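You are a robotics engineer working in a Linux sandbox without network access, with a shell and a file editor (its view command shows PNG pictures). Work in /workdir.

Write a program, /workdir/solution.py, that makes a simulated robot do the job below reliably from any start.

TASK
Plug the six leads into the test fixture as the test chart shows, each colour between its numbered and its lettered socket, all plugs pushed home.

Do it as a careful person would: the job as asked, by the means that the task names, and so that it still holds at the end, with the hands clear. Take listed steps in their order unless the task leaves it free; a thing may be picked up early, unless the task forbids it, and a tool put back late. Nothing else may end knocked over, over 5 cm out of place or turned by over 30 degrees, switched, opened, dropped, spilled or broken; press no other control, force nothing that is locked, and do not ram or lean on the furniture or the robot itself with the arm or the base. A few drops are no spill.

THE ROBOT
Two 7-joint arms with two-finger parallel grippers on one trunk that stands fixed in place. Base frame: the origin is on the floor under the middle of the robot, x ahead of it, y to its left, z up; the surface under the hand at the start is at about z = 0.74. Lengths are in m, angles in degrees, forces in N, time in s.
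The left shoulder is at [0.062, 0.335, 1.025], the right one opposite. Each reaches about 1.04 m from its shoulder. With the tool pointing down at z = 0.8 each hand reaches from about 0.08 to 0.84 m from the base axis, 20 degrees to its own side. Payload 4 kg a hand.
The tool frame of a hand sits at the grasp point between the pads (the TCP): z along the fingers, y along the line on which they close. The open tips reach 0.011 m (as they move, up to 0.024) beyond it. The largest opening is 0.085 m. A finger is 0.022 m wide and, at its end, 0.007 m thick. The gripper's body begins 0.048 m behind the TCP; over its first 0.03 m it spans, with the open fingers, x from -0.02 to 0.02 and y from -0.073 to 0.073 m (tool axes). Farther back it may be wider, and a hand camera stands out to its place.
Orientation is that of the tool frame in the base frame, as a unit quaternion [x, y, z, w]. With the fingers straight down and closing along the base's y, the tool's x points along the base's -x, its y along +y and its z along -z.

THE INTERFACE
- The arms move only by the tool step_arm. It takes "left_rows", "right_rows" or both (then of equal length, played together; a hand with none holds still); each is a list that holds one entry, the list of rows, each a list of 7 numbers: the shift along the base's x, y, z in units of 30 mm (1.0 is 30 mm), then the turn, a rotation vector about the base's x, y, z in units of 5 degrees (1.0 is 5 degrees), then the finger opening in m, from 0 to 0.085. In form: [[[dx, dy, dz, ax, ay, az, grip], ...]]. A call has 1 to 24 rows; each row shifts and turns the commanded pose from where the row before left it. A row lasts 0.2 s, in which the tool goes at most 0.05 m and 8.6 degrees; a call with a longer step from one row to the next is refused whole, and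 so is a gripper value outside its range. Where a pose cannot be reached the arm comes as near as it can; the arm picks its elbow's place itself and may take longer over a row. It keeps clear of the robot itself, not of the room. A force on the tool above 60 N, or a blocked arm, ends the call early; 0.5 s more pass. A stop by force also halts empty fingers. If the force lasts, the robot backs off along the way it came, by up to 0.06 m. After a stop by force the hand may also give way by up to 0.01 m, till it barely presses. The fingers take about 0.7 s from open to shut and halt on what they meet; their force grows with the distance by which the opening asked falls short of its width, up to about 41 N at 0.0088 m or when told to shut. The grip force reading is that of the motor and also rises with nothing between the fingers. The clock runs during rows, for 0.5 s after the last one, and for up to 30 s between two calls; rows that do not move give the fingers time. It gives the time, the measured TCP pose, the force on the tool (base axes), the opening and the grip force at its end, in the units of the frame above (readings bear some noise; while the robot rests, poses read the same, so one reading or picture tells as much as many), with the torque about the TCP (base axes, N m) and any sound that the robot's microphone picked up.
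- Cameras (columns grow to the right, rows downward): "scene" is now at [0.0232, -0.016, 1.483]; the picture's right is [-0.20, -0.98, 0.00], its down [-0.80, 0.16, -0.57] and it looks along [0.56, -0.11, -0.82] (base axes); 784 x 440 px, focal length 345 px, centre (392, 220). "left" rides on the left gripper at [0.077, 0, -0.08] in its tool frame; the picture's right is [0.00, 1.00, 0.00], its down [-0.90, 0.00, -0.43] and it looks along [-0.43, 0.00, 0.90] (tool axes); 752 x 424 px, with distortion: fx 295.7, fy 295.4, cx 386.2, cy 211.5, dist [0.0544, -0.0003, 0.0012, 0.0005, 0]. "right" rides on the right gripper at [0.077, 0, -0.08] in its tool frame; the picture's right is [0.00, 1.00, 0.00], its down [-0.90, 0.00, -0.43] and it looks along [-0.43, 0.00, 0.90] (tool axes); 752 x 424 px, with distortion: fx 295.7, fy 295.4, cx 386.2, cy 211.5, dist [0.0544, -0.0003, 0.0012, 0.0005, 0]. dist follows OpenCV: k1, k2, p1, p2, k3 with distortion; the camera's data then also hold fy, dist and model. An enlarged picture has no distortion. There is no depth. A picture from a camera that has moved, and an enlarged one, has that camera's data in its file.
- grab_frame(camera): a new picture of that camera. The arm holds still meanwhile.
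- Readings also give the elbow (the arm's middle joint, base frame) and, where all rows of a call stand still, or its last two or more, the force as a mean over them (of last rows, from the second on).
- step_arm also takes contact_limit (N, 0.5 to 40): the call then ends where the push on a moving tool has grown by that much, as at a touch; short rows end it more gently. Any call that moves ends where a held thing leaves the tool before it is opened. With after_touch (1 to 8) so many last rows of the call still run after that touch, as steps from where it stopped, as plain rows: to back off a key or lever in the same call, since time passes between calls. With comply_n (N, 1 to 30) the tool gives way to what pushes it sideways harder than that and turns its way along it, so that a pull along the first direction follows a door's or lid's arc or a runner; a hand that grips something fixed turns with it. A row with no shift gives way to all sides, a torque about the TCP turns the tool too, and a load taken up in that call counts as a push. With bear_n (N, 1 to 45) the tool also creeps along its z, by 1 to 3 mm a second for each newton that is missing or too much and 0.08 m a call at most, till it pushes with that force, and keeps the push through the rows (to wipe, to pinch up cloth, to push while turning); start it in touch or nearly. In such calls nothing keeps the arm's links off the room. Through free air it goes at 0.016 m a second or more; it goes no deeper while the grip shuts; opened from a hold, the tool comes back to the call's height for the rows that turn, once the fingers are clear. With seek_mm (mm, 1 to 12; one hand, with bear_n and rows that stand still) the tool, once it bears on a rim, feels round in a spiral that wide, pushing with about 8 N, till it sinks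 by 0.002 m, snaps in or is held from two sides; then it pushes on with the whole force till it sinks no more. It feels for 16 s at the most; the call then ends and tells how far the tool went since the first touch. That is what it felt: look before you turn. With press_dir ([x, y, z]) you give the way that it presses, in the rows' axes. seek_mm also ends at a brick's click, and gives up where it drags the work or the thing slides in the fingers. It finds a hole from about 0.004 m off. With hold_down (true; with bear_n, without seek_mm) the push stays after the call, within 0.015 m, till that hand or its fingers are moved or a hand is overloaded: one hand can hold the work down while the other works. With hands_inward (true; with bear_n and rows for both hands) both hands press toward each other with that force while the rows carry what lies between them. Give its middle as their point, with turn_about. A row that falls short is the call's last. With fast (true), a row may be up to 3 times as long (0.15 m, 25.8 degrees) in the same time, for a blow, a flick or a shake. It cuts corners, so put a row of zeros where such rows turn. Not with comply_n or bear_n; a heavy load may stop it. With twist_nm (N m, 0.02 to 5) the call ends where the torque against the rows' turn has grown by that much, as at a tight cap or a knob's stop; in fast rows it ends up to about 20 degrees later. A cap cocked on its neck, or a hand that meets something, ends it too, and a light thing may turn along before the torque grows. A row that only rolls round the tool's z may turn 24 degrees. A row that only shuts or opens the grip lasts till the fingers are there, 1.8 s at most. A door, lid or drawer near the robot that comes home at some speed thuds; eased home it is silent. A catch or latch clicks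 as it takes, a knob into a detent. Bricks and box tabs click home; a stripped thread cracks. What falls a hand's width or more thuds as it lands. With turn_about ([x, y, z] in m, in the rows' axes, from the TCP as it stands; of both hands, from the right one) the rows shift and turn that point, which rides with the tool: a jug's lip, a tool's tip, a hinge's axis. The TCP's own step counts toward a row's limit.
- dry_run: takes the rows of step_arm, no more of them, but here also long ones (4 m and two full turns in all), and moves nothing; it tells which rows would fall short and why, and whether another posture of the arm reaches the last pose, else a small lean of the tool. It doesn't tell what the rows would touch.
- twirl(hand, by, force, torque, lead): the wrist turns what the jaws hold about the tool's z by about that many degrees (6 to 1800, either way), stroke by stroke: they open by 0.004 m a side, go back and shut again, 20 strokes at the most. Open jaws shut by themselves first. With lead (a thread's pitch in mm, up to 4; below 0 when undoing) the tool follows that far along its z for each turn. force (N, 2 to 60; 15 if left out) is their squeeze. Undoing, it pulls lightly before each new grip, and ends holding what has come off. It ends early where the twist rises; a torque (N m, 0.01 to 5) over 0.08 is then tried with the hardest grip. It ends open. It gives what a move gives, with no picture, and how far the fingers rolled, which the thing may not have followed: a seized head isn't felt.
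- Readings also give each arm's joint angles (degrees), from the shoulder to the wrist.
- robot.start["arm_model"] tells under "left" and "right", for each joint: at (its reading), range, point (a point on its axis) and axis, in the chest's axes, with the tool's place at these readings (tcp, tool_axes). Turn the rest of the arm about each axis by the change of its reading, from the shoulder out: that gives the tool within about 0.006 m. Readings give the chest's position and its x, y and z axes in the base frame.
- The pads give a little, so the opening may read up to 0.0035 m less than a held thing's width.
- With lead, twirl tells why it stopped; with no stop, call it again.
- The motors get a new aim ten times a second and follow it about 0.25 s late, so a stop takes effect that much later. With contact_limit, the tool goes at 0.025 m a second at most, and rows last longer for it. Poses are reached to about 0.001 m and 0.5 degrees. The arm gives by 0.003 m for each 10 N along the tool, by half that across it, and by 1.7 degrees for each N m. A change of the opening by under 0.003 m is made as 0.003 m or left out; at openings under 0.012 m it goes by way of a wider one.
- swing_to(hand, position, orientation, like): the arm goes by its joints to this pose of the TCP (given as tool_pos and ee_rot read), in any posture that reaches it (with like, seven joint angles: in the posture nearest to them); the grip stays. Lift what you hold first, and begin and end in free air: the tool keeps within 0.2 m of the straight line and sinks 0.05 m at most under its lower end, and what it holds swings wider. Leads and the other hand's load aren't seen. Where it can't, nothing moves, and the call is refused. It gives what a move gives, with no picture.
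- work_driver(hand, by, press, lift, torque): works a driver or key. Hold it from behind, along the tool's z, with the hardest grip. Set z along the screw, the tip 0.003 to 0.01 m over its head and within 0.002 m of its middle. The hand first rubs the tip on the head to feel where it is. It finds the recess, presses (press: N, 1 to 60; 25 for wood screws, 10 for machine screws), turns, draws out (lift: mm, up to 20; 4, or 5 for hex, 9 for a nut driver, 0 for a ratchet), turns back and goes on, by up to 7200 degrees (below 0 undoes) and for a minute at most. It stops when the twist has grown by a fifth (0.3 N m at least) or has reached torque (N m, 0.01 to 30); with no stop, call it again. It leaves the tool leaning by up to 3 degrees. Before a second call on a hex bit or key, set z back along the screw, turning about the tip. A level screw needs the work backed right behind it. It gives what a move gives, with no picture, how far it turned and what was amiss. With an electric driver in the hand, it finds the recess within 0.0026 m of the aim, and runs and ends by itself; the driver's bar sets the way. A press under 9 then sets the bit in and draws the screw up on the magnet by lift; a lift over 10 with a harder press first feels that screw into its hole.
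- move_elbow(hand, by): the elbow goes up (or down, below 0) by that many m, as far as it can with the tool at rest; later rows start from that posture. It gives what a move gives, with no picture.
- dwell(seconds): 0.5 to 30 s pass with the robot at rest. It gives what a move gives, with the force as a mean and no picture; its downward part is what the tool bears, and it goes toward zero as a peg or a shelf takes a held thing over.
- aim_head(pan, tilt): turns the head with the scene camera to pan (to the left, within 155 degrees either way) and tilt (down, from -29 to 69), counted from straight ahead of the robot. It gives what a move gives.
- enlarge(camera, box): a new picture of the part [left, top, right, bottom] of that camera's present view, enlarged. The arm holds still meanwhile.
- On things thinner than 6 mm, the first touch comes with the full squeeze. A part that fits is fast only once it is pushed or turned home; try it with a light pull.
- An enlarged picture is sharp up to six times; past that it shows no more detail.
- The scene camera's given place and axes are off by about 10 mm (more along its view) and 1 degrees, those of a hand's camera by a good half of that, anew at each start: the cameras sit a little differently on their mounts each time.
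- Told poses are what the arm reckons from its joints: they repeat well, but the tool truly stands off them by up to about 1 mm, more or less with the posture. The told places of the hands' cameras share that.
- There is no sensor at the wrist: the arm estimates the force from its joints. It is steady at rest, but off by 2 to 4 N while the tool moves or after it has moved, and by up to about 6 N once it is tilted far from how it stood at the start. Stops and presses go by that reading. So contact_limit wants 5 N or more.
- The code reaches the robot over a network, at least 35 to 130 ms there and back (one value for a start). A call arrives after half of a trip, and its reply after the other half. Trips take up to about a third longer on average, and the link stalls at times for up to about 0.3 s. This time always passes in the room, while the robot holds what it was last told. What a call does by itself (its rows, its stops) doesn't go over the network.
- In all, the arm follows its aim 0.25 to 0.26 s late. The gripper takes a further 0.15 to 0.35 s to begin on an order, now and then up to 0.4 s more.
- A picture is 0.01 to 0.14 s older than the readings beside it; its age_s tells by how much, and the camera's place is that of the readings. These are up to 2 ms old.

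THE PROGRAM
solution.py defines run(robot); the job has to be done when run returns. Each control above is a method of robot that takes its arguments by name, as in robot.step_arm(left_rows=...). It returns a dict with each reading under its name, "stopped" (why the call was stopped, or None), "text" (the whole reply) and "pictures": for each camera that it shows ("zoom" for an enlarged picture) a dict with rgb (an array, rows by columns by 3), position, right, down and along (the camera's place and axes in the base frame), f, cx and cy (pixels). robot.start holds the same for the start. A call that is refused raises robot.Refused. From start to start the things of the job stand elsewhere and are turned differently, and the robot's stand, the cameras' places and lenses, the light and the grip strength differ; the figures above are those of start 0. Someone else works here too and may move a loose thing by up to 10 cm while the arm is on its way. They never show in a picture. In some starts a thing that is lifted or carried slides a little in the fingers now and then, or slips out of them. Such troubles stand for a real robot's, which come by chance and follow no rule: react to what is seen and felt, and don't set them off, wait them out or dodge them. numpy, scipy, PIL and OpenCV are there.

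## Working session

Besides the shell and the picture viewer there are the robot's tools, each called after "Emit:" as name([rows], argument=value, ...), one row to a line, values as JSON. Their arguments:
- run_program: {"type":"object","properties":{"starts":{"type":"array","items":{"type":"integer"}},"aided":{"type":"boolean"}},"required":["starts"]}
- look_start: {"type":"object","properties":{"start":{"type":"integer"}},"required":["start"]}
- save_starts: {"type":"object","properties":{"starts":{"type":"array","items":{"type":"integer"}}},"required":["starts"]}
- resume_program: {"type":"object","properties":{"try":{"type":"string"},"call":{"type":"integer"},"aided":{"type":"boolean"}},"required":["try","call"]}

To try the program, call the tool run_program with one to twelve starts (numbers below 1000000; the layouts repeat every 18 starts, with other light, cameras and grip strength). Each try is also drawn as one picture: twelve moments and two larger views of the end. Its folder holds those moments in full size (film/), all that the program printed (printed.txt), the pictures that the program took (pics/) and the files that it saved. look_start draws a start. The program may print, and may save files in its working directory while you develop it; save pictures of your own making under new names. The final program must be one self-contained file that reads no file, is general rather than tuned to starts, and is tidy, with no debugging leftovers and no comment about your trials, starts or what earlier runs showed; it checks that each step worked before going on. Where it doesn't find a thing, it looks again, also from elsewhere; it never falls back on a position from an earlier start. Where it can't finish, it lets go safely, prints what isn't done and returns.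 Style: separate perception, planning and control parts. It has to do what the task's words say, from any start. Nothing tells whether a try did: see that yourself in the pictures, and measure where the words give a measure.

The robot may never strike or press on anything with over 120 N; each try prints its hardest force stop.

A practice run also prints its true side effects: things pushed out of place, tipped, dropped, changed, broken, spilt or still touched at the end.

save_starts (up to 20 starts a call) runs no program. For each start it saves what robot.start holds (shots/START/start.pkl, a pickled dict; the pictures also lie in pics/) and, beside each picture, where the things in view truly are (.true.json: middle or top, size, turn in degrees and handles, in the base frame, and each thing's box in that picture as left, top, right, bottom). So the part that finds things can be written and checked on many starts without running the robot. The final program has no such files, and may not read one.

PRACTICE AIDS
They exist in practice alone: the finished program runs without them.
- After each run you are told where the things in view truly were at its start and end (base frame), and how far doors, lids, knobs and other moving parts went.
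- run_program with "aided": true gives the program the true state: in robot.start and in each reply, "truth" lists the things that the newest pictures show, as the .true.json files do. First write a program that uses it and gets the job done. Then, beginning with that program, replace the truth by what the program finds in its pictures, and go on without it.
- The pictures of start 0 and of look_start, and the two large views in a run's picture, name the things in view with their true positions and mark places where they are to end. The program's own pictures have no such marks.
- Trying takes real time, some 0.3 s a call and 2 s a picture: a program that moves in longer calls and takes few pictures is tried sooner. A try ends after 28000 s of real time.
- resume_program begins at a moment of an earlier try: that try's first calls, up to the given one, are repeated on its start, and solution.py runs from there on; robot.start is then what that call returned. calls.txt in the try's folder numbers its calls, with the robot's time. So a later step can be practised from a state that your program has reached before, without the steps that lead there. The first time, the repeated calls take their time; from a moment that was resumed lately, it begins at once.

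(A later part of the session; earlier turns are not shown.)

View /workdir/dev/m1.png

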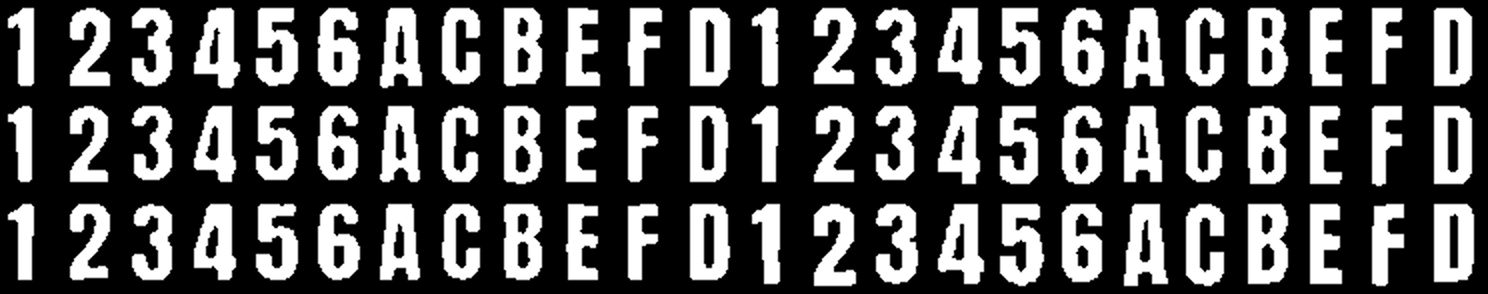

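```bash
cd /workdir && ls -la . src dev runs && wc -l src/*.py dev/*.py
```

```text
.:
total 72
drwxr-xr-x  8 agent agent  4096 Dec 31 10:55 .
drwxr-xr-x 22 root  root   4096 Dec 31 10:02 ..
drwxr-xr-x  2 agent agent  4096 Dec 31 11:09 dev
drwxr-xr-x  2 agent agent  4096 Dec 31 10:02 pics
drwxr-xr-x 12 agent agent  4096 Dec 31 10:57 runs
drwxr-xr-x 38 agent agent  4096 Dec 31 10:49 shots
-rw-r--r--  1 agent agent 29534 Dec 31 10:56 solution.py
drwxr-xr-x  2 agent agent  4096 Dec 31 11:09 src
drwxr-xr-x  3 agent agent  4096 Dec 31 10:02 start0

dev:
total 4960
drwxr-xr-x 2 agent agent    4096 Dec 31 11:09 .
drwxr-xr-x 8 agent agent    4096 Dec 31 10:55 ..
-rw-r--r-- 1 agent agent    1616 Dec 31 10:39 base.py
-rw-r--r-- 1 agent agent    4288 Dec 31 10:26 cal0.py
-rw-r--r-- 1 agent agent    3564 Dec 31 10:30 cal1.py
-rw-r--r-- 1 agent agent    1289 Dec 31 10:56 collect.py
-rw-r--r-- 1 agent agent    2600 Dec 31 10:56 hook.py
-rw-r--r-- 1 agent agent     175 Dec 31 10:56 hook2.py
-rw-r--r-- 1 agent agent    1764 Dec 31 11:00 load.py
-rw-r--r-- 1 agent agent    1423 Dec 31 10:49 look.py
-rw-r--r-- 1 agent agent  204395 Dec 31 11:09 m1.png
-rw-r--r-- 1 agent agent 3047607 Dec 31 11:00 m2.png
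-rw-r--r-- 1 agent agent 1754321 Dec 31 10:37 m3.png
-rw-r--r-- 1 agent agent     770 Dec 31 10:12 mont.py
-rw-r--r-- 1 agent agent    1042 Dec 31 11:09 t_chart.py
-rw-r--r-- 1 agent agent    1143 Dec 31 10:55 t_fix.py
-rw-r--r-- 1 agent agent     486 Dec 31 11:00 v1.py
-rw-r--r-- 1 agent agent     240 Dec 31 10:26 x0.npy

runs:
total 48
drwxr-xr-x 12 agent agent 4096 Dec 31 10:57 .
drwxr-xr-x  8 agent agent 4096 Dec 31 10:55 ..
drwxr-xr-x  4 agent agent 4096 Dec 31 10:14 002_start0
drwxr-xr-x  4 agent agent 4096 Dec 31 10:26 003_start0
drwxr-xr-x  4 agent agent 4096 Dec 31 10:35 004_start0
drwxr-xr-x  4 agent agent 4096 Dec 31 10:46 005_start0
drwxr-xr-x  4 agent agent 4096 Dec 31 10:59 007_start11
drwxr-xr-x  4 agent agent 4096 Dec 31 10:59 007_start13
drwxr-xr-x  4 agent agent 4096 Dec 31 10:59 007_start14
drwxr-xr-x  4 agent agent 4096 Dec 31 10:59 007_start16
drwxr-xr-x  4 agent agent 4096 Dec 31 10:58 007_start3
drwxr-xr-x  4 agent agent 4096 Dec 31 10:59 007_start4

src:
total 52
drwxr-xr-x 2 agent agent 4096 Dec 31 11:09 .
drwxr-xr-x 8 agent agent 4096 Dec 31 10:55 ..
-rw-r--r-- 1 agent agent 4957 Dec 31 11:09 10_model.py
-rw-r--r-- 1 agent agent 8820 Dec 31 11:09 20_camera.py
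-rw-r--r-- 1 agent agent 5915 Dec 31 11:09 30_chart.py
-rw-r--r-- 1 agent agent 3758 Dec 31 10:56 50_plan.py
-rw-r--r-- 1 agent agent 5795 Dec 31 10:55 60_control.py
-rw-r--r-- 1 agent agent 2379 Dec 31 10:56 70_job.py
  139 src/10_model.py
  188 src/20_camera.py
  105 src/30_chart.py
   81 src/50_plan.py
  128 src/60_control.py
   51 src/70_job.py
   28 dev/base.py
   65 dev/cal0.py
   50 dev/cal1.py
   21 dev/collect.py
   45 dev/hook.py
    7 dev/hook2.py
   29 dev/load.py
   19 dev/look.py
   16 dev/mont.py
   18 dev/t_chart.py
   18 dev/t_fix.py
    9 dev/v1.py
 1017 total
```

```bash
cd /workdir && cat src/10_model.py src/20_camera.py
```

```text
"""Plug the six test leads into the fixture as the test chart shows.

The parts, in order: the sizes of things, perception, planning, control, and the job itself.
Lengths are in m and angles in degrees; points are in the robot's base frame unless said otherwise.
"""
from dataclasses import dataclass, replace
from itertools import product

import cv2
import numpy as np
from scipy import ndimage
from scipy.optimize import least_squares, linear_sum_assignment
from scipy.spatial import cKDTree
from scipy.spatial.transform import Rotation

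# ======================================================================================
# Sizes and shapes
# ======================================================================================

COLOURS = ("red", "orange", "yellow", "blue", "white", "black")
TWO_PIN, BARREL = KINDS = ("two-pin", "barrel")
HANDS = ("left", "right")
SIDE = {"left": 1, "right": -1}
UP = np.array([0.0, 0.0, 1.0])

# The fixture's frame: origin amid the row of sockets, x into the face, y to the left.
NUMBERS, LETTERS = "123456", "ABCDEF"
SOCKET_Y = dict(zip(NUMBERS + LETTERS, np.r_[0.265 - 0.045 * np.arange(6), -0.040 - 0.045 * np.arange(6)]))
PATCHES = np.array([[0.0, 0.9875 * y, -0.0005] for y in SOCKET_Y.values()])  # printed round the sockets
PATCH_SIZE = (0.0296, 0.0254)
PANEL_TINT = np.array([1.0, 1.01, 0.945])
SOCKET_HEIGHT = 0.05
FIXTURE_HALF_WIDTH, FIXTURE_DEPTH, FIXTURE_HEIGHT = 0.31, 0.11, 0.115
ROUGH_BENCH_Z = 0.74

# A plug's frame: origin amid its body, x toward the pins.
BODY_HALF_LENGTH, BODY_HALF_HEIGHT = 0.013, 0.0065
BODY_WIDTH = {TWO_PIN: 0.0194, BARREL: 0.013}
PIN_LENGTH = {TWO_PIN: 0.0105, BARREL: 0.0085}
SLEEVE_END = -0.023
CORD_RADIUS, CORD_LENGTH = 0.002, 0.55
SEATED_X = -0.011  # a seated plug's origin, in the fixture's frame

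FINGER_TIP = 0.024  # beyond the TCP, at the narrow openings used here
FINGER_HALF_WIDTH, FINGER_THICKNESS = 0.011, 0.007
WIDE_OPEN = 0.085


def axes(yaw=0.0, pitch=0.0, roll=0.0):
    """The axes of a thing that heads `yaw` to the left, with its nose raised by `pitch`."""
    return Rotation.from_euler("ZYX", [yaw, -pitch, roll], degrees=True).as_matrix()


def wrap(angle):
    return (angle + 180.0) % 360.0 - 180.0


def bearing(vector):
    return np.degrees(np.arctan2(vector[1], vector[0]))


@dataclass(frozen=True, eq=False)
class Frame:
    """A place with a heading. For a hand: the middle of its finger tips, which point along -z."""
    origin: np.ndarray
    yaw: float = 0.0
    pitch: float = 0.0
    roll: float = 0.0

    @classmethod
    def of(cls, origin, matrix, near_yaw=0.0):
        yaw, nose_down, roll = Rotation.from_matrix(matrix).as_euler("ZYX", degrees=True)
        return cls(np.asarray(origin, float), near_yaw + wrap(yaw - near_yaw), -nose_down, roll)

    @property
    def axes(self):
        return axes(self.yaw, self.pitch, self.roll)

    @property
    def angles(self):
        return np.array([self.yaw, self.pitch, self.roll])

    def outer(self, points):
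        return self.origin + np.asarray(points, float) @ self.axes.T

    def inner(self, points):
        return (np.asarray(points, float) - self.origin) @ self.axes

    def carry(self, other):
        """The frame `other`, given in this one, as seen from outside."""
        return Frame.of(self.outer(other.origin), self.axes @ other.axes, self.yaw + other.yaw)

    def relate(self, other):
        """The frame `other` as seen from this one."""
        return Frame.of(self.inner(other.origin), self.axes.T @ other.axes)

    def shifted(self, by):
        return replace(self, origin=self.origin + by)


def round_part(*rings, y=0.0):
    """Corner points of a turned part along x, from its (x, radius) rings."""
    turn = np.linspace(0, 2 * np.pi, 24, endpoint=False)
    return np.vstack([np.c_[np.full(24, x), y + r * np.cos(turn), r * np.sin(turn)] for x, r in rings])


def box_part(xs, ys, zs):
    return np.array(list(product(xs, ys, zs)), float)


def bevelled_body():
    half = np.array([BODY_HALF_LENGTH, BODY_WIDTH[TWO_PIN] / 2, BODY_HALF_HEIGHT])
    insets = [(0, 0.0017, 0.0012), (0.0012, 0, 0.0017), (0.0012, 0.0017, 0)]
    return np.vstack([box_part(*np.outer(half - inset, (-1, 1))) for inset in insets])


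BODY = {TWO_PIN: bevelled_body(),
        BARREL: round_part((-0.013, 0.0057), (-0.012, 0.0065), (0.012, 0.0065), (0.013, 0.0057))}
PINS = {TWO_PIN: [round_part((0.013, 0.0014), (0.0235, 0.0014), y=y) for y in (-0.0045, 0.0045)],
        BARREL: [round_part((0.013, 0.0026), (0.0215, 0.0024))]}
SLEEVE = round_part((-0.013, 0.0044), (SLEEVE_END, 0.003))
CORD_STUB = round_part((SLEEVE_END, CORD_RADIUS), (-0.036, CORD_RADIUS))


@dataclass(frozen=True, eq=False)
class Plug:
    colour: str
    kind: str
    frame: Frame
    quality: float = 1.0

    @property
    def name(self):
        return self.colour, self.kind


class Setback(Exception):
    """A step did not work out; the text tells what was seen or felt."""


# ======================================================================================
# Perception: pictures
# ======================================================================================

class View:
    """A picture with its camera, corrected for how the camera really sits on its mount."""

    def __init__(self, picture, mount=np.zeros(6), balance=np.ones(3)):
        told = Rotation.from_matrix(np.array([picture[k] for k in ("right", "down", "along")]).T)
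        self.picture, self.balance = picture, balance
        self.centre = picture["position"] + told.apply(mount[:3])
        self.axes = (told * Rotation.from_rotvec(mount[3:])).as_matrix()
        self.focal = np.array([picture["f"], picture.get("fy", picture["f"])])
        self.middle = np.array([picture["cx"], picture["cy"]]) - 0.5
        self.size = np.array(picture["rgb"].shape[1::-1])

    @property
    def rgb(self):
        return (self.picture["rgb"] * self.balance).astype(np.float32)

    def project(self, points):
        local = (np.asarray(points, float) - self.centre) @ self.axes
        x, y = (local[..., i] / np.maximum(local[..., 2], 1e-3) for i in (0, 1))
        if "dist" in self.picture:
            k1, k2, p1, p2, k3 = self.picture["dist"]
            r2 = np.minimum(x * x + y * y, 4.0)
            gain = 1 + r2 * (k1 + r2 * (k2 + r2 * k3))
            x, y = (x * gain + 2 * p1 * x * y + p2 * (r2 + 2 * x * x),
                    y * gain + 2 * p2 * x * y + p1 * (r2 + 2 * y * y))
        return np.stack([x, y], -1) * self.focal + self.middle

    def shows(self, pixels):
        return np.all((pixels >= 0) & (pixels <= self.size - 1), axis=-1)

    def cast(self, points, z):
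        """Where the lines of sight through these points meet the level z."""
        sight = np.asarray(points) - self.centre
        return self.centre + sight * (z - self.centre[2]) / sight[..., 2:]


class Sheet:
    """A grid on a frame's xy plane, drawn with x upward and y to the left."""

    def __init__(self, frame, x_range, y_range, step):
        self.frame, self.step = frame, step
        self.corner = np.array([y_range[1], x_range[1]])
        self.shape = tuple(int(round((high - low) / step)) + 1 for low, high in (x_range, y_range))

    def point(self, cells):
        """The place of (column, row)."""
        y, x = np.moveaxis(self.corner - np.asarray(cells) * self.step, -1, 0)
        return self.frame.outer(np.stack([x, y, np.zeros_like(x)], -1))

    def cell(self, points):
        return (self.corner - self.frame.inner(points)[..., 1::-1]) / self.step

    def points(self):
        return self.point(np.stack(np.meshgrid(np.arange(self.shape[1]), np.arange(self.shape[0])), -1))

    def paint(self, view):
        """The view's picture laid onto the grid, and which cells it covers."""
        pixels = view.project(self.points())
        return look_up(view.rgb, pixels), view.shows(pixels)


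def look_up(image, pixels):
    """The image's values at a two-dimensional array of (column, row)."""
    return cv2.remap(image, pixels.astype(np.float32), None, cv2.INTER_LINEAR, borderMode=cv2.BORDER_REPLICATE)


def ramp(value, zero, one):
    return np.clip((value - zero) / (one - zero), 0.0, 1.0)


def blobs(mask):
    """(left, top, width, height, area, column, row) of each connected part of a mask."""
    _, _, stats, middles = cv2.connectedComponentsWithStats(mask.astype(np.uint8))
    return np.c_[stats, middles][1:]


def fill_hulls(shape, outlines):
    """A mask of the convex hulls round several sets of (column, row)."""
    mask = np.zeros(shape, np.uint8)
    for cells in outlines:
        hull = cv2.convexHull(np.round(np.clip(cells, -4000, 4000) * 16).astype(np.int32))
        cv2.fillConvexPoly(mask, hull, 1, shift=4)
    return mask


def grow(mask, cells):
    return cv2.dilate(mask.astype(np.uint8), cv2.getStructuringElement(cv2.MORPH_ELLIPSE, (2 * cells + 1,) * 2))


# ======================================================================================
# Perception: the fixture, and the cameras' mounts
# ======================================================================================

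def bench_frame(fixture, height=0.0):
    return fixture.shifted((height - SOCKET_HEIGHT) * UP)


def find_fixture(view):
    """The fixture's frame to a few cm, from its long blue top; None if that is not in view."""
    sheet = Sheet(Frame((ROUGH_BENCH_Z + FIXTURE_HEIGHT) * UP), (0.3, 1.15), (-0.85, 0.85), 0.005)
    rgb, seen = sheet.paint(view)
    blue = (ramp((rgb[..., 2] - rgb[..., :2].max(-1)) / (rgb[..., 2] + 10), 0.05, 0.2) * seen).astype(np.float32)
    corners = box_part((-FIXTURE_DEPTH / 2, FIXTURE_DEPTH / 2), (-FIXTURE_HALF_WIDTH, FIXTURE_HALF_WIDTH), (0,))
    stencil = Sheet(Frame(np.zeros(3)), (-0.3, 0.3), (-0.36, 0.36), sheet.step)
    best_score, best = 0.4, None
    for yaw in np.arange(-30.0, 30.5, 1.0):
        top = fill_hulls(stencil.shape, [stencil.cell(corners @ axes(yaw).T)])
        score = cv2.filter2D(blue, -1, (2.0 * top - grow(top, 5)) / top.sum(), borderType=cv2.BORDER_CONSTANT)
        _, peak, _, cell = cv2.minMaxLoc(score)
        if peak > best_score:
            middle = Frame(sheet.point(cell), yaw)
            best_score = peak
            best = Frame(middle.outer([-FIXTURE_DEPTH / 2, 0, SOCKET_HEIGHT - FIXTURE_HEIGHT]), yaw)
    return best


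def face_sheet(fixture, heights, step):
    """A grid on the fixture's face, upright."""
    return Sheet(replace(fixture, pitch=90.0), heights, (-0.35, 0.35), step)


def find_patches(view, fixture):
    """{index: pixel} of the dark patches round the sockets, given roughly where the fixture is."""
    sheet = face_sheet(fixture, (-0.06, 0.06), 0.0005)
    rgb, seen = sheet.paint(view)
    grey = cv2.GaussianBlur(rgb.mean(-1), (0, 0), 1.0)
    panel = cv2.morphologyEx(grey, cv2.MORPH_CLOSE, np.ones((1, 101)))
    dark = ndimage.binary_fill_holes(grey < 0.6 * panel)
    dark = cv2.morphologyEx(dark.astype(np.uint8), cv2.MORPH_OPEN, np.ones((13, 13)))
    cells = []
    for left, top, width, height, area, column, row in blobs(dark):
        sized = np.all(np.abs(np.array([width, height]) * sheet.step / PATCH_SIZE - 1) < 0.22)
        whole = seen[max(int(top) - 3, 0):int(top + height) + 3, max(int(left) - 3, 0):int(left + width) + 3].all()
        if sized and whole and area > 0.85 * width * height:
            cells.append((column, row))
    if len(cells) < 4:
        return {}
    points = sheet.point(cells)
    _, ys, zs = fixture.inner(points).T
    scale, shift = (a.ravel() for a in np.meshgrid(np.arange(0.84, 1.16, 0.005), np.arange(-0.05, 0.05, 0.001)))
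    gaps = np.abs((ys.mean() + np.outer(scale, ys - ys.mean()) + shift[:, None])[..., None] - PATCHES[:, 1])
    cost = (np.minimum(gaps.min(-1) / 0.006, 1) ** 2).sum(-1) + (shift / 0.05) ** 2 + ((scale - 1) / 0.2) ** 2
    gaps = gaps[cost.argmin()]
    fitting = (gaps.min(-1) < 0.006) & (np.abs(zs - np.median(zs)) < 0.012)
    return dict(zip(gaps.argmin(-1)[fitting], view.project(points[fitting])))


def calibrate(pictures, fixture, doubt):
    """The mount of the camera that took these pictures, and the fixture's frame as it sees it.

    `doubt` is how far `fixture` may be off in x, y, z and yaw. Also gives the error left, in pixels.
    """
    spread = np.r_[[0.007] * 3, [0.012] * 3, doubt]

    def unpack(state):
        change = state * spread
        return change[:6], Frame(fixture.origin + change[6:9], fixture.yaw + change[9])

    def errors(state):
        mount, frame = unpack(state)
        return np.concatenate([(View(picture, mount).project(frame.outer(PATCHES[list(found)]))
                                - list(found.values())).ravel() for picture, found in sightings])

    state = np.zeros(10)
    for count in (1, len(pictures), len(pictures)):
        mount, frame = unpack(state)
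        depths = (0.0, 0.025, -0.025) if count == 1 else (0.0,)
        sightings = [(picture, max((find_patches(View(picture, mount), frame.shifted(depth * frame.axes[:, 0]))
                                    for depth in depths), key=len)) for picture in pictures[:count]]
        sightings = [(picture, found) for picture, found in sightings if len(found) >= 4]
        if sightings:
            state = least_squares(lambda s: np.r_[errors(s), s], state, loss="soft_l1").x
    if len(sightings) < 0.6 * len(pictures):
        return (*unpack(state), np.inf)
    return (*unpack(state), np.percentile(np.abs(errors(state)), 85))


def colour_balance(view, fixture):
    """Gains for red, green and blue that give the fixture's face its own warm grey."""
    sheet = Sheet(replace(fixture, pitch=90.0), (0.02, 0.05), (-0.02, 0.02), 0.001)
    panel = np.median(sheet.paint(view)[0].reshape(-1, 3), axis=0) / PANEL_TINT
    return panel.mean() / panel
```

```bash
cd /workdir && cat src/30_chart.py src/50_plan.py src/60_control.py src/70_job.py
```

```text
# ======================================================================================
# Perception: colours and the chart
# ======================================================================================

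HUES = {"red": (-25, 12), "orange": (12, 38), "yellow": (38, 72), "blue": (200, 250)}


def vivid_shares(rgb):
    """How surely each pixel is red, orange, yellow and blue."""
    hue, saturation, value = cv2.split(cv2.cvtColor(rgb, cv2.COLOR_RGB2HSV))
    vivid = ramp(saturation, 0.22, 0.36) * ramp(saturation * value, 14, 26)
    return np.stack([vivid * ramp(np.abs(wrap(hue - (low + high) / 2)) - (high - low) / 2, 2, -2)
                     for low, high in HUES.values()], -1)


def chart_bars(rgb):
    """The left and right ends of the chart's coloured bars, as pixels."""
    paper = ndimage.maximum_filter(rgb.min(-1), (21, 1)) > 0.6 * np.percentile(rgb.min(-1), 90)
    bars = []
    for share in np.moveaxis(vivid_shares(rgb), -1, 0):
        count, labels = cv2.connectedComponents(cv2.morphologyEx((share > 0.5).astype(np.uint8), cv2.MORPH_OPEN,
                                                                 np.ones((2, 9))))
        found = []
        for label in range(1, count):
            pixels = np.argwhere(labels == label)[:, ::-1]
            spreads, ways = np.linalg.eigh(np.cov(pixels.T))
            half = np.sqrt(3 * spreads[1]) * ways[:, 1] * np.sign(ways[0, 1])
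            if half[0] > 40 and spreads[1] > 100 * spreads[0] and paper[labels == label].mean() > 0.9:
                found.append((half[0], [pixels.mean(0) - half, pixels.mean(0) + half]))
        if found:
            bars.append(max(found, key=lambda bar: bar[0])[1])
    return np.array(bars, np.float32)


def glyph_pattern(ink):
    left, top, width, height = cv2.boundingRect(ink)
    pattern = cv2.resize(ink[top:top + height, left:left + width].astype(np.float32), (16, 24),
                         interpolation=cv2.INTER_AREA)
    pattern = cv2.GaussianBlur(pattern, (0, 0), 1.0).ravel()
    pattern -= pattern.mean()
    return pattern / (np.linalg.norm(pattern) + 1e-9)


GLYPHS = {  # bold, narrow type
    "1": "...## ..### ##### ..### ..### ..### ..### ..### ..###",
    "2": ".###. ##.## ##.## ...## ..### .###. ###.. ##... #####",
    "3": ".###. ##.## ##.## ...## ..##. ...## ##.## ##.## .###.",
    "4": "..##. ..##. .###. .###. #.##. #.##. ##### ..##. ..##.",
    "5": "##### ##... ##... ##### ##.## ...## ##.## ##.## .###.",
    "6": ".###. ##.## ##... ####. ##### ##.## ##.## ##.## .###.",
    "A": ".###. .###. .###. .#.#. .#.#. ##.## ##### ##.## ##.##",
    "B": "####. ##### ##.## ##### ####. ##.## ##.## ##### ####.",
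    "C": ".###. ##.## ##.## ##.## ##... ##... ##.## ##.## .###.",
    "D": "####. ##### ##.## ##.## ##.## ##.## ##.## ##### ####.",
    "E": "##### ##### ##... ##... ##### ##... ##... ##### #####",
    "F": "##### ##### ##... ##### ##### ##... ##... ##... ##...",
}


def read_glyphs(inks, alphabet):
    """The characters of an alphabet, each used once, in the order of these inked shapes."""
    shapes = [np.array([[dot == "#" for dot in row] for row in GLYPHS[c].split()], np.uint8) for c in alphabet]
    known = np.array([glyph_pattern(np.kron(shape, np.ones((8, 8), np.uint8))) for shape in shapes])
    seen = np.array([glyph_pattern(ink) for ink in inks])
    rows, columns = linear_sum_assignment(seen @ known.T, maximize=True)
    if (seen @ known.T)[rows, columns].min() < 0.4:
        raise Setback("the chart's characters are unclear")
    return [alphabet[column] for column in columns]


def read_chart(view):
    """{(colour, kind): socket} from a picture of the chart."""
    rgb = view.rgb
    bars = chart_bars(rgb)
    lengths = [np.linalg.norm(right - left) for left, right in bars]
    bars = sorted((bar for bar, length in zip(bars, lengths) if abs(length / np.median(lengths) - 1) < 0.15),
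                  key=lambda bar: bar[0, 1])
    if len(bars) < 3:
        raise Setback("the chart's bars are not in view")
    drop = 300 * np.linalg.norm(bars[-1].mean(0) - bars[0].mean(0)) / np.median(lengths)
    corners = np.float32([(x, 300 + y) for y in (-drop / 2, drop / 2) for x in (100, 400)])
    flat = cv2.warpPerspective(rgb, cv2.getPerspectiveTransform(np.vstack([bars[0], bars[-1]]), corners), (500, 600))
    paper = np.percentile(flat[250:350, 100:400].mean(-1), 75)
    ink = cv2.morphologyEx((flat.max(-1) < 0.5 * paper).astype(np.uint8), cv2.MORPH_OPEN, np.ones((3, 3)))
    sides = []
    for middle, alphabet in ((65, NUMBERS), (435, LETTERS)):
        boxes = sorted((top, left, width, height) for left, top, width, height, area, column, _ in blobs(ink).astype(int)
                       if abs(column - middle) < 14 and 28 < height < 52 and 0.2 < width / height < 0.8
                       and area > 0.45 * width * height)
        if len(boxes) < 6:
            raise Setback("the chart does not show six rows")
        boxes = min((boxes[i:i + 6] for i in range(len(boxes) - 5)), key=lambda six: np.diff(six, axis=0)[:, 0].std())
        signs = read_glyphs([ink[top:top + height, left:left + width] for top, left, width, height in boxes], alphabet)
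        sides.append((signs, [top + height / 2 for top, _, _, height in boxes]))
    (numbers, left_rows), (letters, right_rows) = sides
    bar_rgb = np.float32([[np.median(flat[row - 2:row + 3, 150:350], axis=(0, 1))
                           for row in np.mean([left_rows, right_rows], axis=0).astype(int)]])
    vivid, light = vivid_shares(bar_rgb)[0], ramp(bar_rgb[0].mean(-1) / paper, 0.3, 0.7)
    shares = np.c_[vivid, (1 - vivid.max(-1))[:, None] * np.c_[light, 1 - light]]
    if sorted(shares.argmax(-1)) != list(range(6)):
        raise Setback("the chart's colours are unclear")
    return {(COLOURS[colour], kind): socket for colour, *sockets in zip(shares.argmax(-1), numbers, letters)
            for kind, socket in zip(KINDS, sockets)}


# ======================================================================================
# Planning: where the arms can go
# ======================================================================================

CAMERA_PLACE = np.array([-0.078, 0.0, 0.103])  # a hand's camera, in the hand's Frame
CAMERA_SIGHT = np.array([0.43, 0.0, -0.903])
PARK_POSTURE = (-32, 15, 0, 100, 0, 65, 140)


def park_pose(hand):
    return Frame(np.array([0.4, 0.55 * SIDE[hand], 0.98]), 70.0 * SIDE[hand])


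class Reach:
    """Which poses one arm can take with its elbow up.

    The last joint's stops lie about where the hand heads straight away from the shoulder, so from
    there a hand can turn nearly all the way round to its own side, but only a little to the other.
    """

    def __init__(self, start, hand):
        model = start["arm_model"][hand]
        shoulder, elbow, wrist = np.array(model["point"])[[1, 3, 5]]
        self.hand, self.side = hand, SIDE[hand]
        self.shoulder = start["chest position"] + shoulder
        self.upper, self.lower = np.linalg.norm(elbow - shoulder), np.linalg.norm(wrist - elbow)
        self.hand_length = np.linalg.norm(model["tcp"] - wrist) + FINGER_TIP

    def span(self, pose):
        return pose.outer(self.hand_length * UP) - self.shoulder

    def wound(self, pose):
        """The same pose, with its yaw counted as this arm would come to it."""
        middle = bearing(self.span(pose)) + 150.0 * self.side
        return replace(pose, yaw=middle + wrap(pose.yaw - middle))

    def allows(self, *poses, spare=0.008):
        return all(self.allows_one(pose, spare) for pose in poses)

    def allows_one(self, pose, spare):
        span = self.span(pose)
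        length = np.linalg.norm(span)
        if not 0.3 < length < self.upper + self.lower - spare or span[0] < 0.14:
            return False
        bend = np.degrees(np.arccos((length ** 2 + self.lower ** 2 - self.upper ** 2) / (2 * length * self.lower)))
        turn = pose.yaw - bearing(span)
        turn += wrap(-bearing(span @ pose.axes) - turn)
        return 8.0 - 0.6 * min(bend, 60.0) <= self.side * turn <= 335.0


def looking_pose(target, distance, yaw, pitch, roll=0.0):
    """The hand pose whose camera looks straight at a target."""
    return Frame(target - axes(yaw, pitch, roll) @ (CAMERA_PLACE + distance * CAMERA_SIGHT), yaw, pitch, roll)


def calibration_poses(reach, fixture):
    """Poses that show the sockets with the hand turned in many ways."""
    poses = []
    for distance, yaw, pitch, roll in [(0.27, 0, 45, 0), (0.22, 35, 35, 0), (0.21, 15, 25, 20), (0.23, 5, 12, 0),
                                       (0.21, 0, 25, -20), (0.22, -25, 35, 0), (0.19, 0, 42, 0)]:
        choices = (looking_pose(fixture.outer([0, reach.side * y, 0]), distance,
                                fixture.yaw + reach.side * yaw, pitch, reach.side * roll)
                   for y in np.arange(0.04, 0.25, 0.02))
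        poses += [pose for pose in choices if reach.allows(pose)][:1]
    return poses


def close_look_poses(reach, fixture, target):
    """Poses that show a place on the bench from steeply above and from behind it on both sides."""
    poses = []
    for offset, pitch in [((-0.05, 0.0, 0.24), 3.0), ((-0.11, 0.06, 0.19), 10.0), ((-0.11, -0.06, 0.19), 10.0)]:
        for back, yaw in product(np.arange(0.0, 0.13, 0.02), (10.0, 30.0)):
            yaw = fixture.yaw + reach.side * yaw
            camera = target + fixture.axes @ (np.array(offset) + back * np.array([-0.7, 0.7 * reach.side, 0.0]))
            pose = Frame(camera - axes(yaw, pitch + 100 * back) @ CAMERA_PLACE, yaw, pitch + 100 * back)
            if reach.allows(pose):
                poses.append(pose)
                break
    return poses


# ======================================================================================
# Control
# ======================================================================================

TOOL_AXES = np.diag([-1.0, 1.0, -1.0])  # the robot's tool frame within a hand's Frame
ROW_SHIFT, ROW_TURN, MOST_ROWS = 0.03, 5.0, 24


def tool_pose(pose):
    """The TCP's place and rotation for a pose of the finger tips."""
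    return pose.outer(FINGER_TIP * UP), Rotation.from_matrix(pose.axes @ TOOL_AXES)


def path_rows(start, poses, opening, step, turn):
    """Rows for step_arm that lead through these poses, at most `step` m and `turn` degrees each."""
    path = [start]
    for pose in poses:
        last = path[-1]
        shift, swing = pose.origin - last.origin, pose.angles - last.angles
        count = max(1, int(np.ceil(max(np.linalg.norm(shift) / step, np.linalg.norm(swing) / turn))))
        path += [Frame(last.origin + shift * t, *(last.angles + swing * t)) for t in np.arange(1, count + 1) / count]
    tools = [tool_pose(pose) for pose in path]
    return [np.r_[(p1 - p0) / ROW_SHIFT, (r1 * r0.inv()).as_rotvec(degrees=True) / ROW_TURN, opening].tolist()
            for (p0, r0), (p1, r1) in zip(tools, tools[1:])]


class Arm:
    """One arm. `aim` is the pose that it was told to take, `pose` the one that it reads."""

    def __init__(self, robot, hand):
        self.robot, self.hand = robot, hand
        self.aim = Frame(np.zeros(3))
        self.read(robot.start)
        self.aim = self.pose
        self.grip = min(self.opening, WIDE_OPEN)

    def read(self, reply):
        matrix = Rotation.from_quat(reply[f"{self.hand}_ee_rot"]).as_matrix() @ TOOL_AXES
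        self.pose = Frame.of(reply[f"{self.hand}_tool_pos"] - FINGER_TIP * matrix[:, 2], matrix, self.aim.yaw)
        self.force = np.array(reply.get(f"{self.hand}_mean force", reply[f"{self.hand}_ft_force"]))
        self.opening = reply[f"{self.hand}_opening"]
        self.joints = np.array(reply[f"{self.hand}_joint angles"])
        self.heard = str(reply.get("heard", ""))

    def play(self, rows, **options):
        """Runs rows; False if they were cut short, which leaves the aim where the arm stands."""
        for first in range(0, len(rows), MOST_ROWS):
            reply = self.robot.step_arm(**{f"{self.hand}_rows": [rows[first:first + MOST_ROWS]]}, **options)
            self.read(reply)
            if reply["stopped"] or "out of reach" in reply["text"]:
                self.aim = self.pose
                return False
        return True

    def try_move(self, *poses, step=0.04, turn=8.0, **options):
        rows = path_rows(self.aim, poses, self.grip, step, turn)
        self.aim = poses[-1]
        return self.play(rows, **options)

    def move(self, *poses, within=0.003, **pace):
        """Moves through free air, and makes sure of arriving."""
        arrived = self.try_move(*poses, **pace)
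        if arrived and self.distance_to(poses[-1]) > within:
            self.aim = self.pose
            arrived = self.try_move(poses[-1], step=0.01)
        if self.distance_to(poses[-1]) > max(2 * within, 0.004):
            raise Setback(f"the {self.hand} hand did not get where it was sent")

    def distance_to(self, pose):
        """How far off a pose the hand is, counting a degree as 1 mm."""
        return max(np.linalg.norm(self.pose.origin - pose.origin), np.abs(self.pose.angles - pose.angles).max() / 1000)

    def can_follow(self, *poses):
        rows = path_rows(self.aim, poses, self.grip, 0.25, 45.0)
        if len(rows) > MOST_ROWS:
            return False
        return "fall short" not in self.robot.dry_run(**{f"{self.hand}_rows": [rows]})["text"]

    def hold_still(self, rows=2, **options):
        return self.play([[0.0] * 6 + [self.grip]] * rows, **options)

        self.grip = float(opening)
        self.hold_still()

    def swing(self, pose, posture):
        """Goes to a pose by the joints, ending in the posture nearest to the one given."""
        place, rotation = tool_pose(pose)
        reply = self.robot.swing_to(hand=self.hand, position=place.tolist(),
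                                    orientation=rotation.as_quat().tolist(), like=list(posture))
        self.aim = pose
        self.read(reply)
        self.aim = self.pose


class Camera:
    """Takes pictures with one camera and applies what is known about its mount and colour cast."""

    def __init__(self, robot, name, arm=None):
        self.robot, self.name, self.arm = robot, name, arm
        self.mount, self.balance = np.zeros(6), np.ones(3)
        self.whole = robot.start["pictures"][name]
        self.pose_at_whole = arm and arm.pose

    def look(self):
        self.whole = self.robot.grab_frame(camera=self.name)["pictures"][self.name]
        self.pose_at_whole = self.arm and self.arm.pose
        return View(self.whole, self.mount, self.balance)

    def look_at(self, points):
        """An enlarged view that holds these points."""
        if self.arm:
            points = self.pose_at_whole.outer(self.arm.pose.inner(points))
        whole = View(self.whole, self.mount)
        pixels = whole.project(points)
        low = np.clip(pixels.min(0), 0, whole.size - 40)
        high = np.clip(pixels.max(0), low + 40, whole.size)
        reply = self.robot.enlarge(camera=self.name, box=[int(v) for v in (*low, *high)])
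        return View(reply["pictures"]["zoom"], self.mount, self.balance)

    def turn_to(self, point):
        """Turns the head toward a point and looks."""
        sight = point - self.whole["position"]
        tilt = np.degrees(np.arctan2(-sight[2], np.hypot(*sight[:2])))
        self.robot.aim_head(pan=float(bearing(sight)), tilt=float(np.clip(tilt, 0, 68)))
        return self.look()


# ======================================================================================
# The job
# ======================================================================================

class Job:
    def __init__(self, robot):
        self.robot = robot
        self.arms = {hand: Arm(robot, hand) for hand in HANDS}
        self.reach = {hand: Reach(robot.start, hand) for hand in HANDS}
        self.cameras = {hand: Camera(robot, hand, self.arms[hand]) for hand in HANDS}
        self.head = Camera(robot, "scene")
        self.fixture = None
        self.fixture_for = {}

    def park(self, hand):
        self.arms[hand].swing(park_pose(hand), PARK_POSTURE)

    def locate_fixture(self):
        """Finds the fixture with the head camera and takes that camera's bearings on it."""
        for y in (0.0, 0.3, -0.3):
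            rough = self.fixture or find_fixture(self.head.turn_to(np.array([0.6, y, ROUGH_BENCH_Z])))
            if rough is None:
                continue
            self.head.turn_to(rough.outer([-0.1, y / 3, 0]))
            view = self.head.look_at(rough.outer(box_part((0,), (-0.38, 0.38), (-0.06, 0.06))))
            doubt = [0.0005, 0.0005, 0.0005, 0.1] if self.fixture else [0.03, 0.03, 0.003, 3.0]
            mount, fixture, error = calibrate([view.picture], rough, doubt)
            if error < 1.5:
                self.head.mount, self.fixture = mount, fixture
                self.head.balance = colour_balance(View(view.picture, mount), fixture)
                return
        raise Setback("the test fixture was not found")

    def calibrate_hand(self, hand):
        arm, camera = self.arms[hand], self.cameras[hand]
        fixture = self.fixture
        for _ in range(2):
            pictures = []
            for pose in calibration_poses(self.reach[hand], fixture):
                arm.try_move(pose)
                arm.hold_still(1)
                pictures.append(camera.look().picture)
            mount, found, error = calibrate(pictures, fixture, [0.015, 0.015, 0.003, 1.5])
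            if error < 1.5:
                camera.mount, self.fixture_for[hand] = mount, found
                camera.balance = colour_balance(View(pictures[0], mount), found)
                return
            fixture = fixture.shifted(np.array([-0.02, 0.0, 0.01]))
        raise Setback(f"the {hand} camera does not make out the sockets")
```

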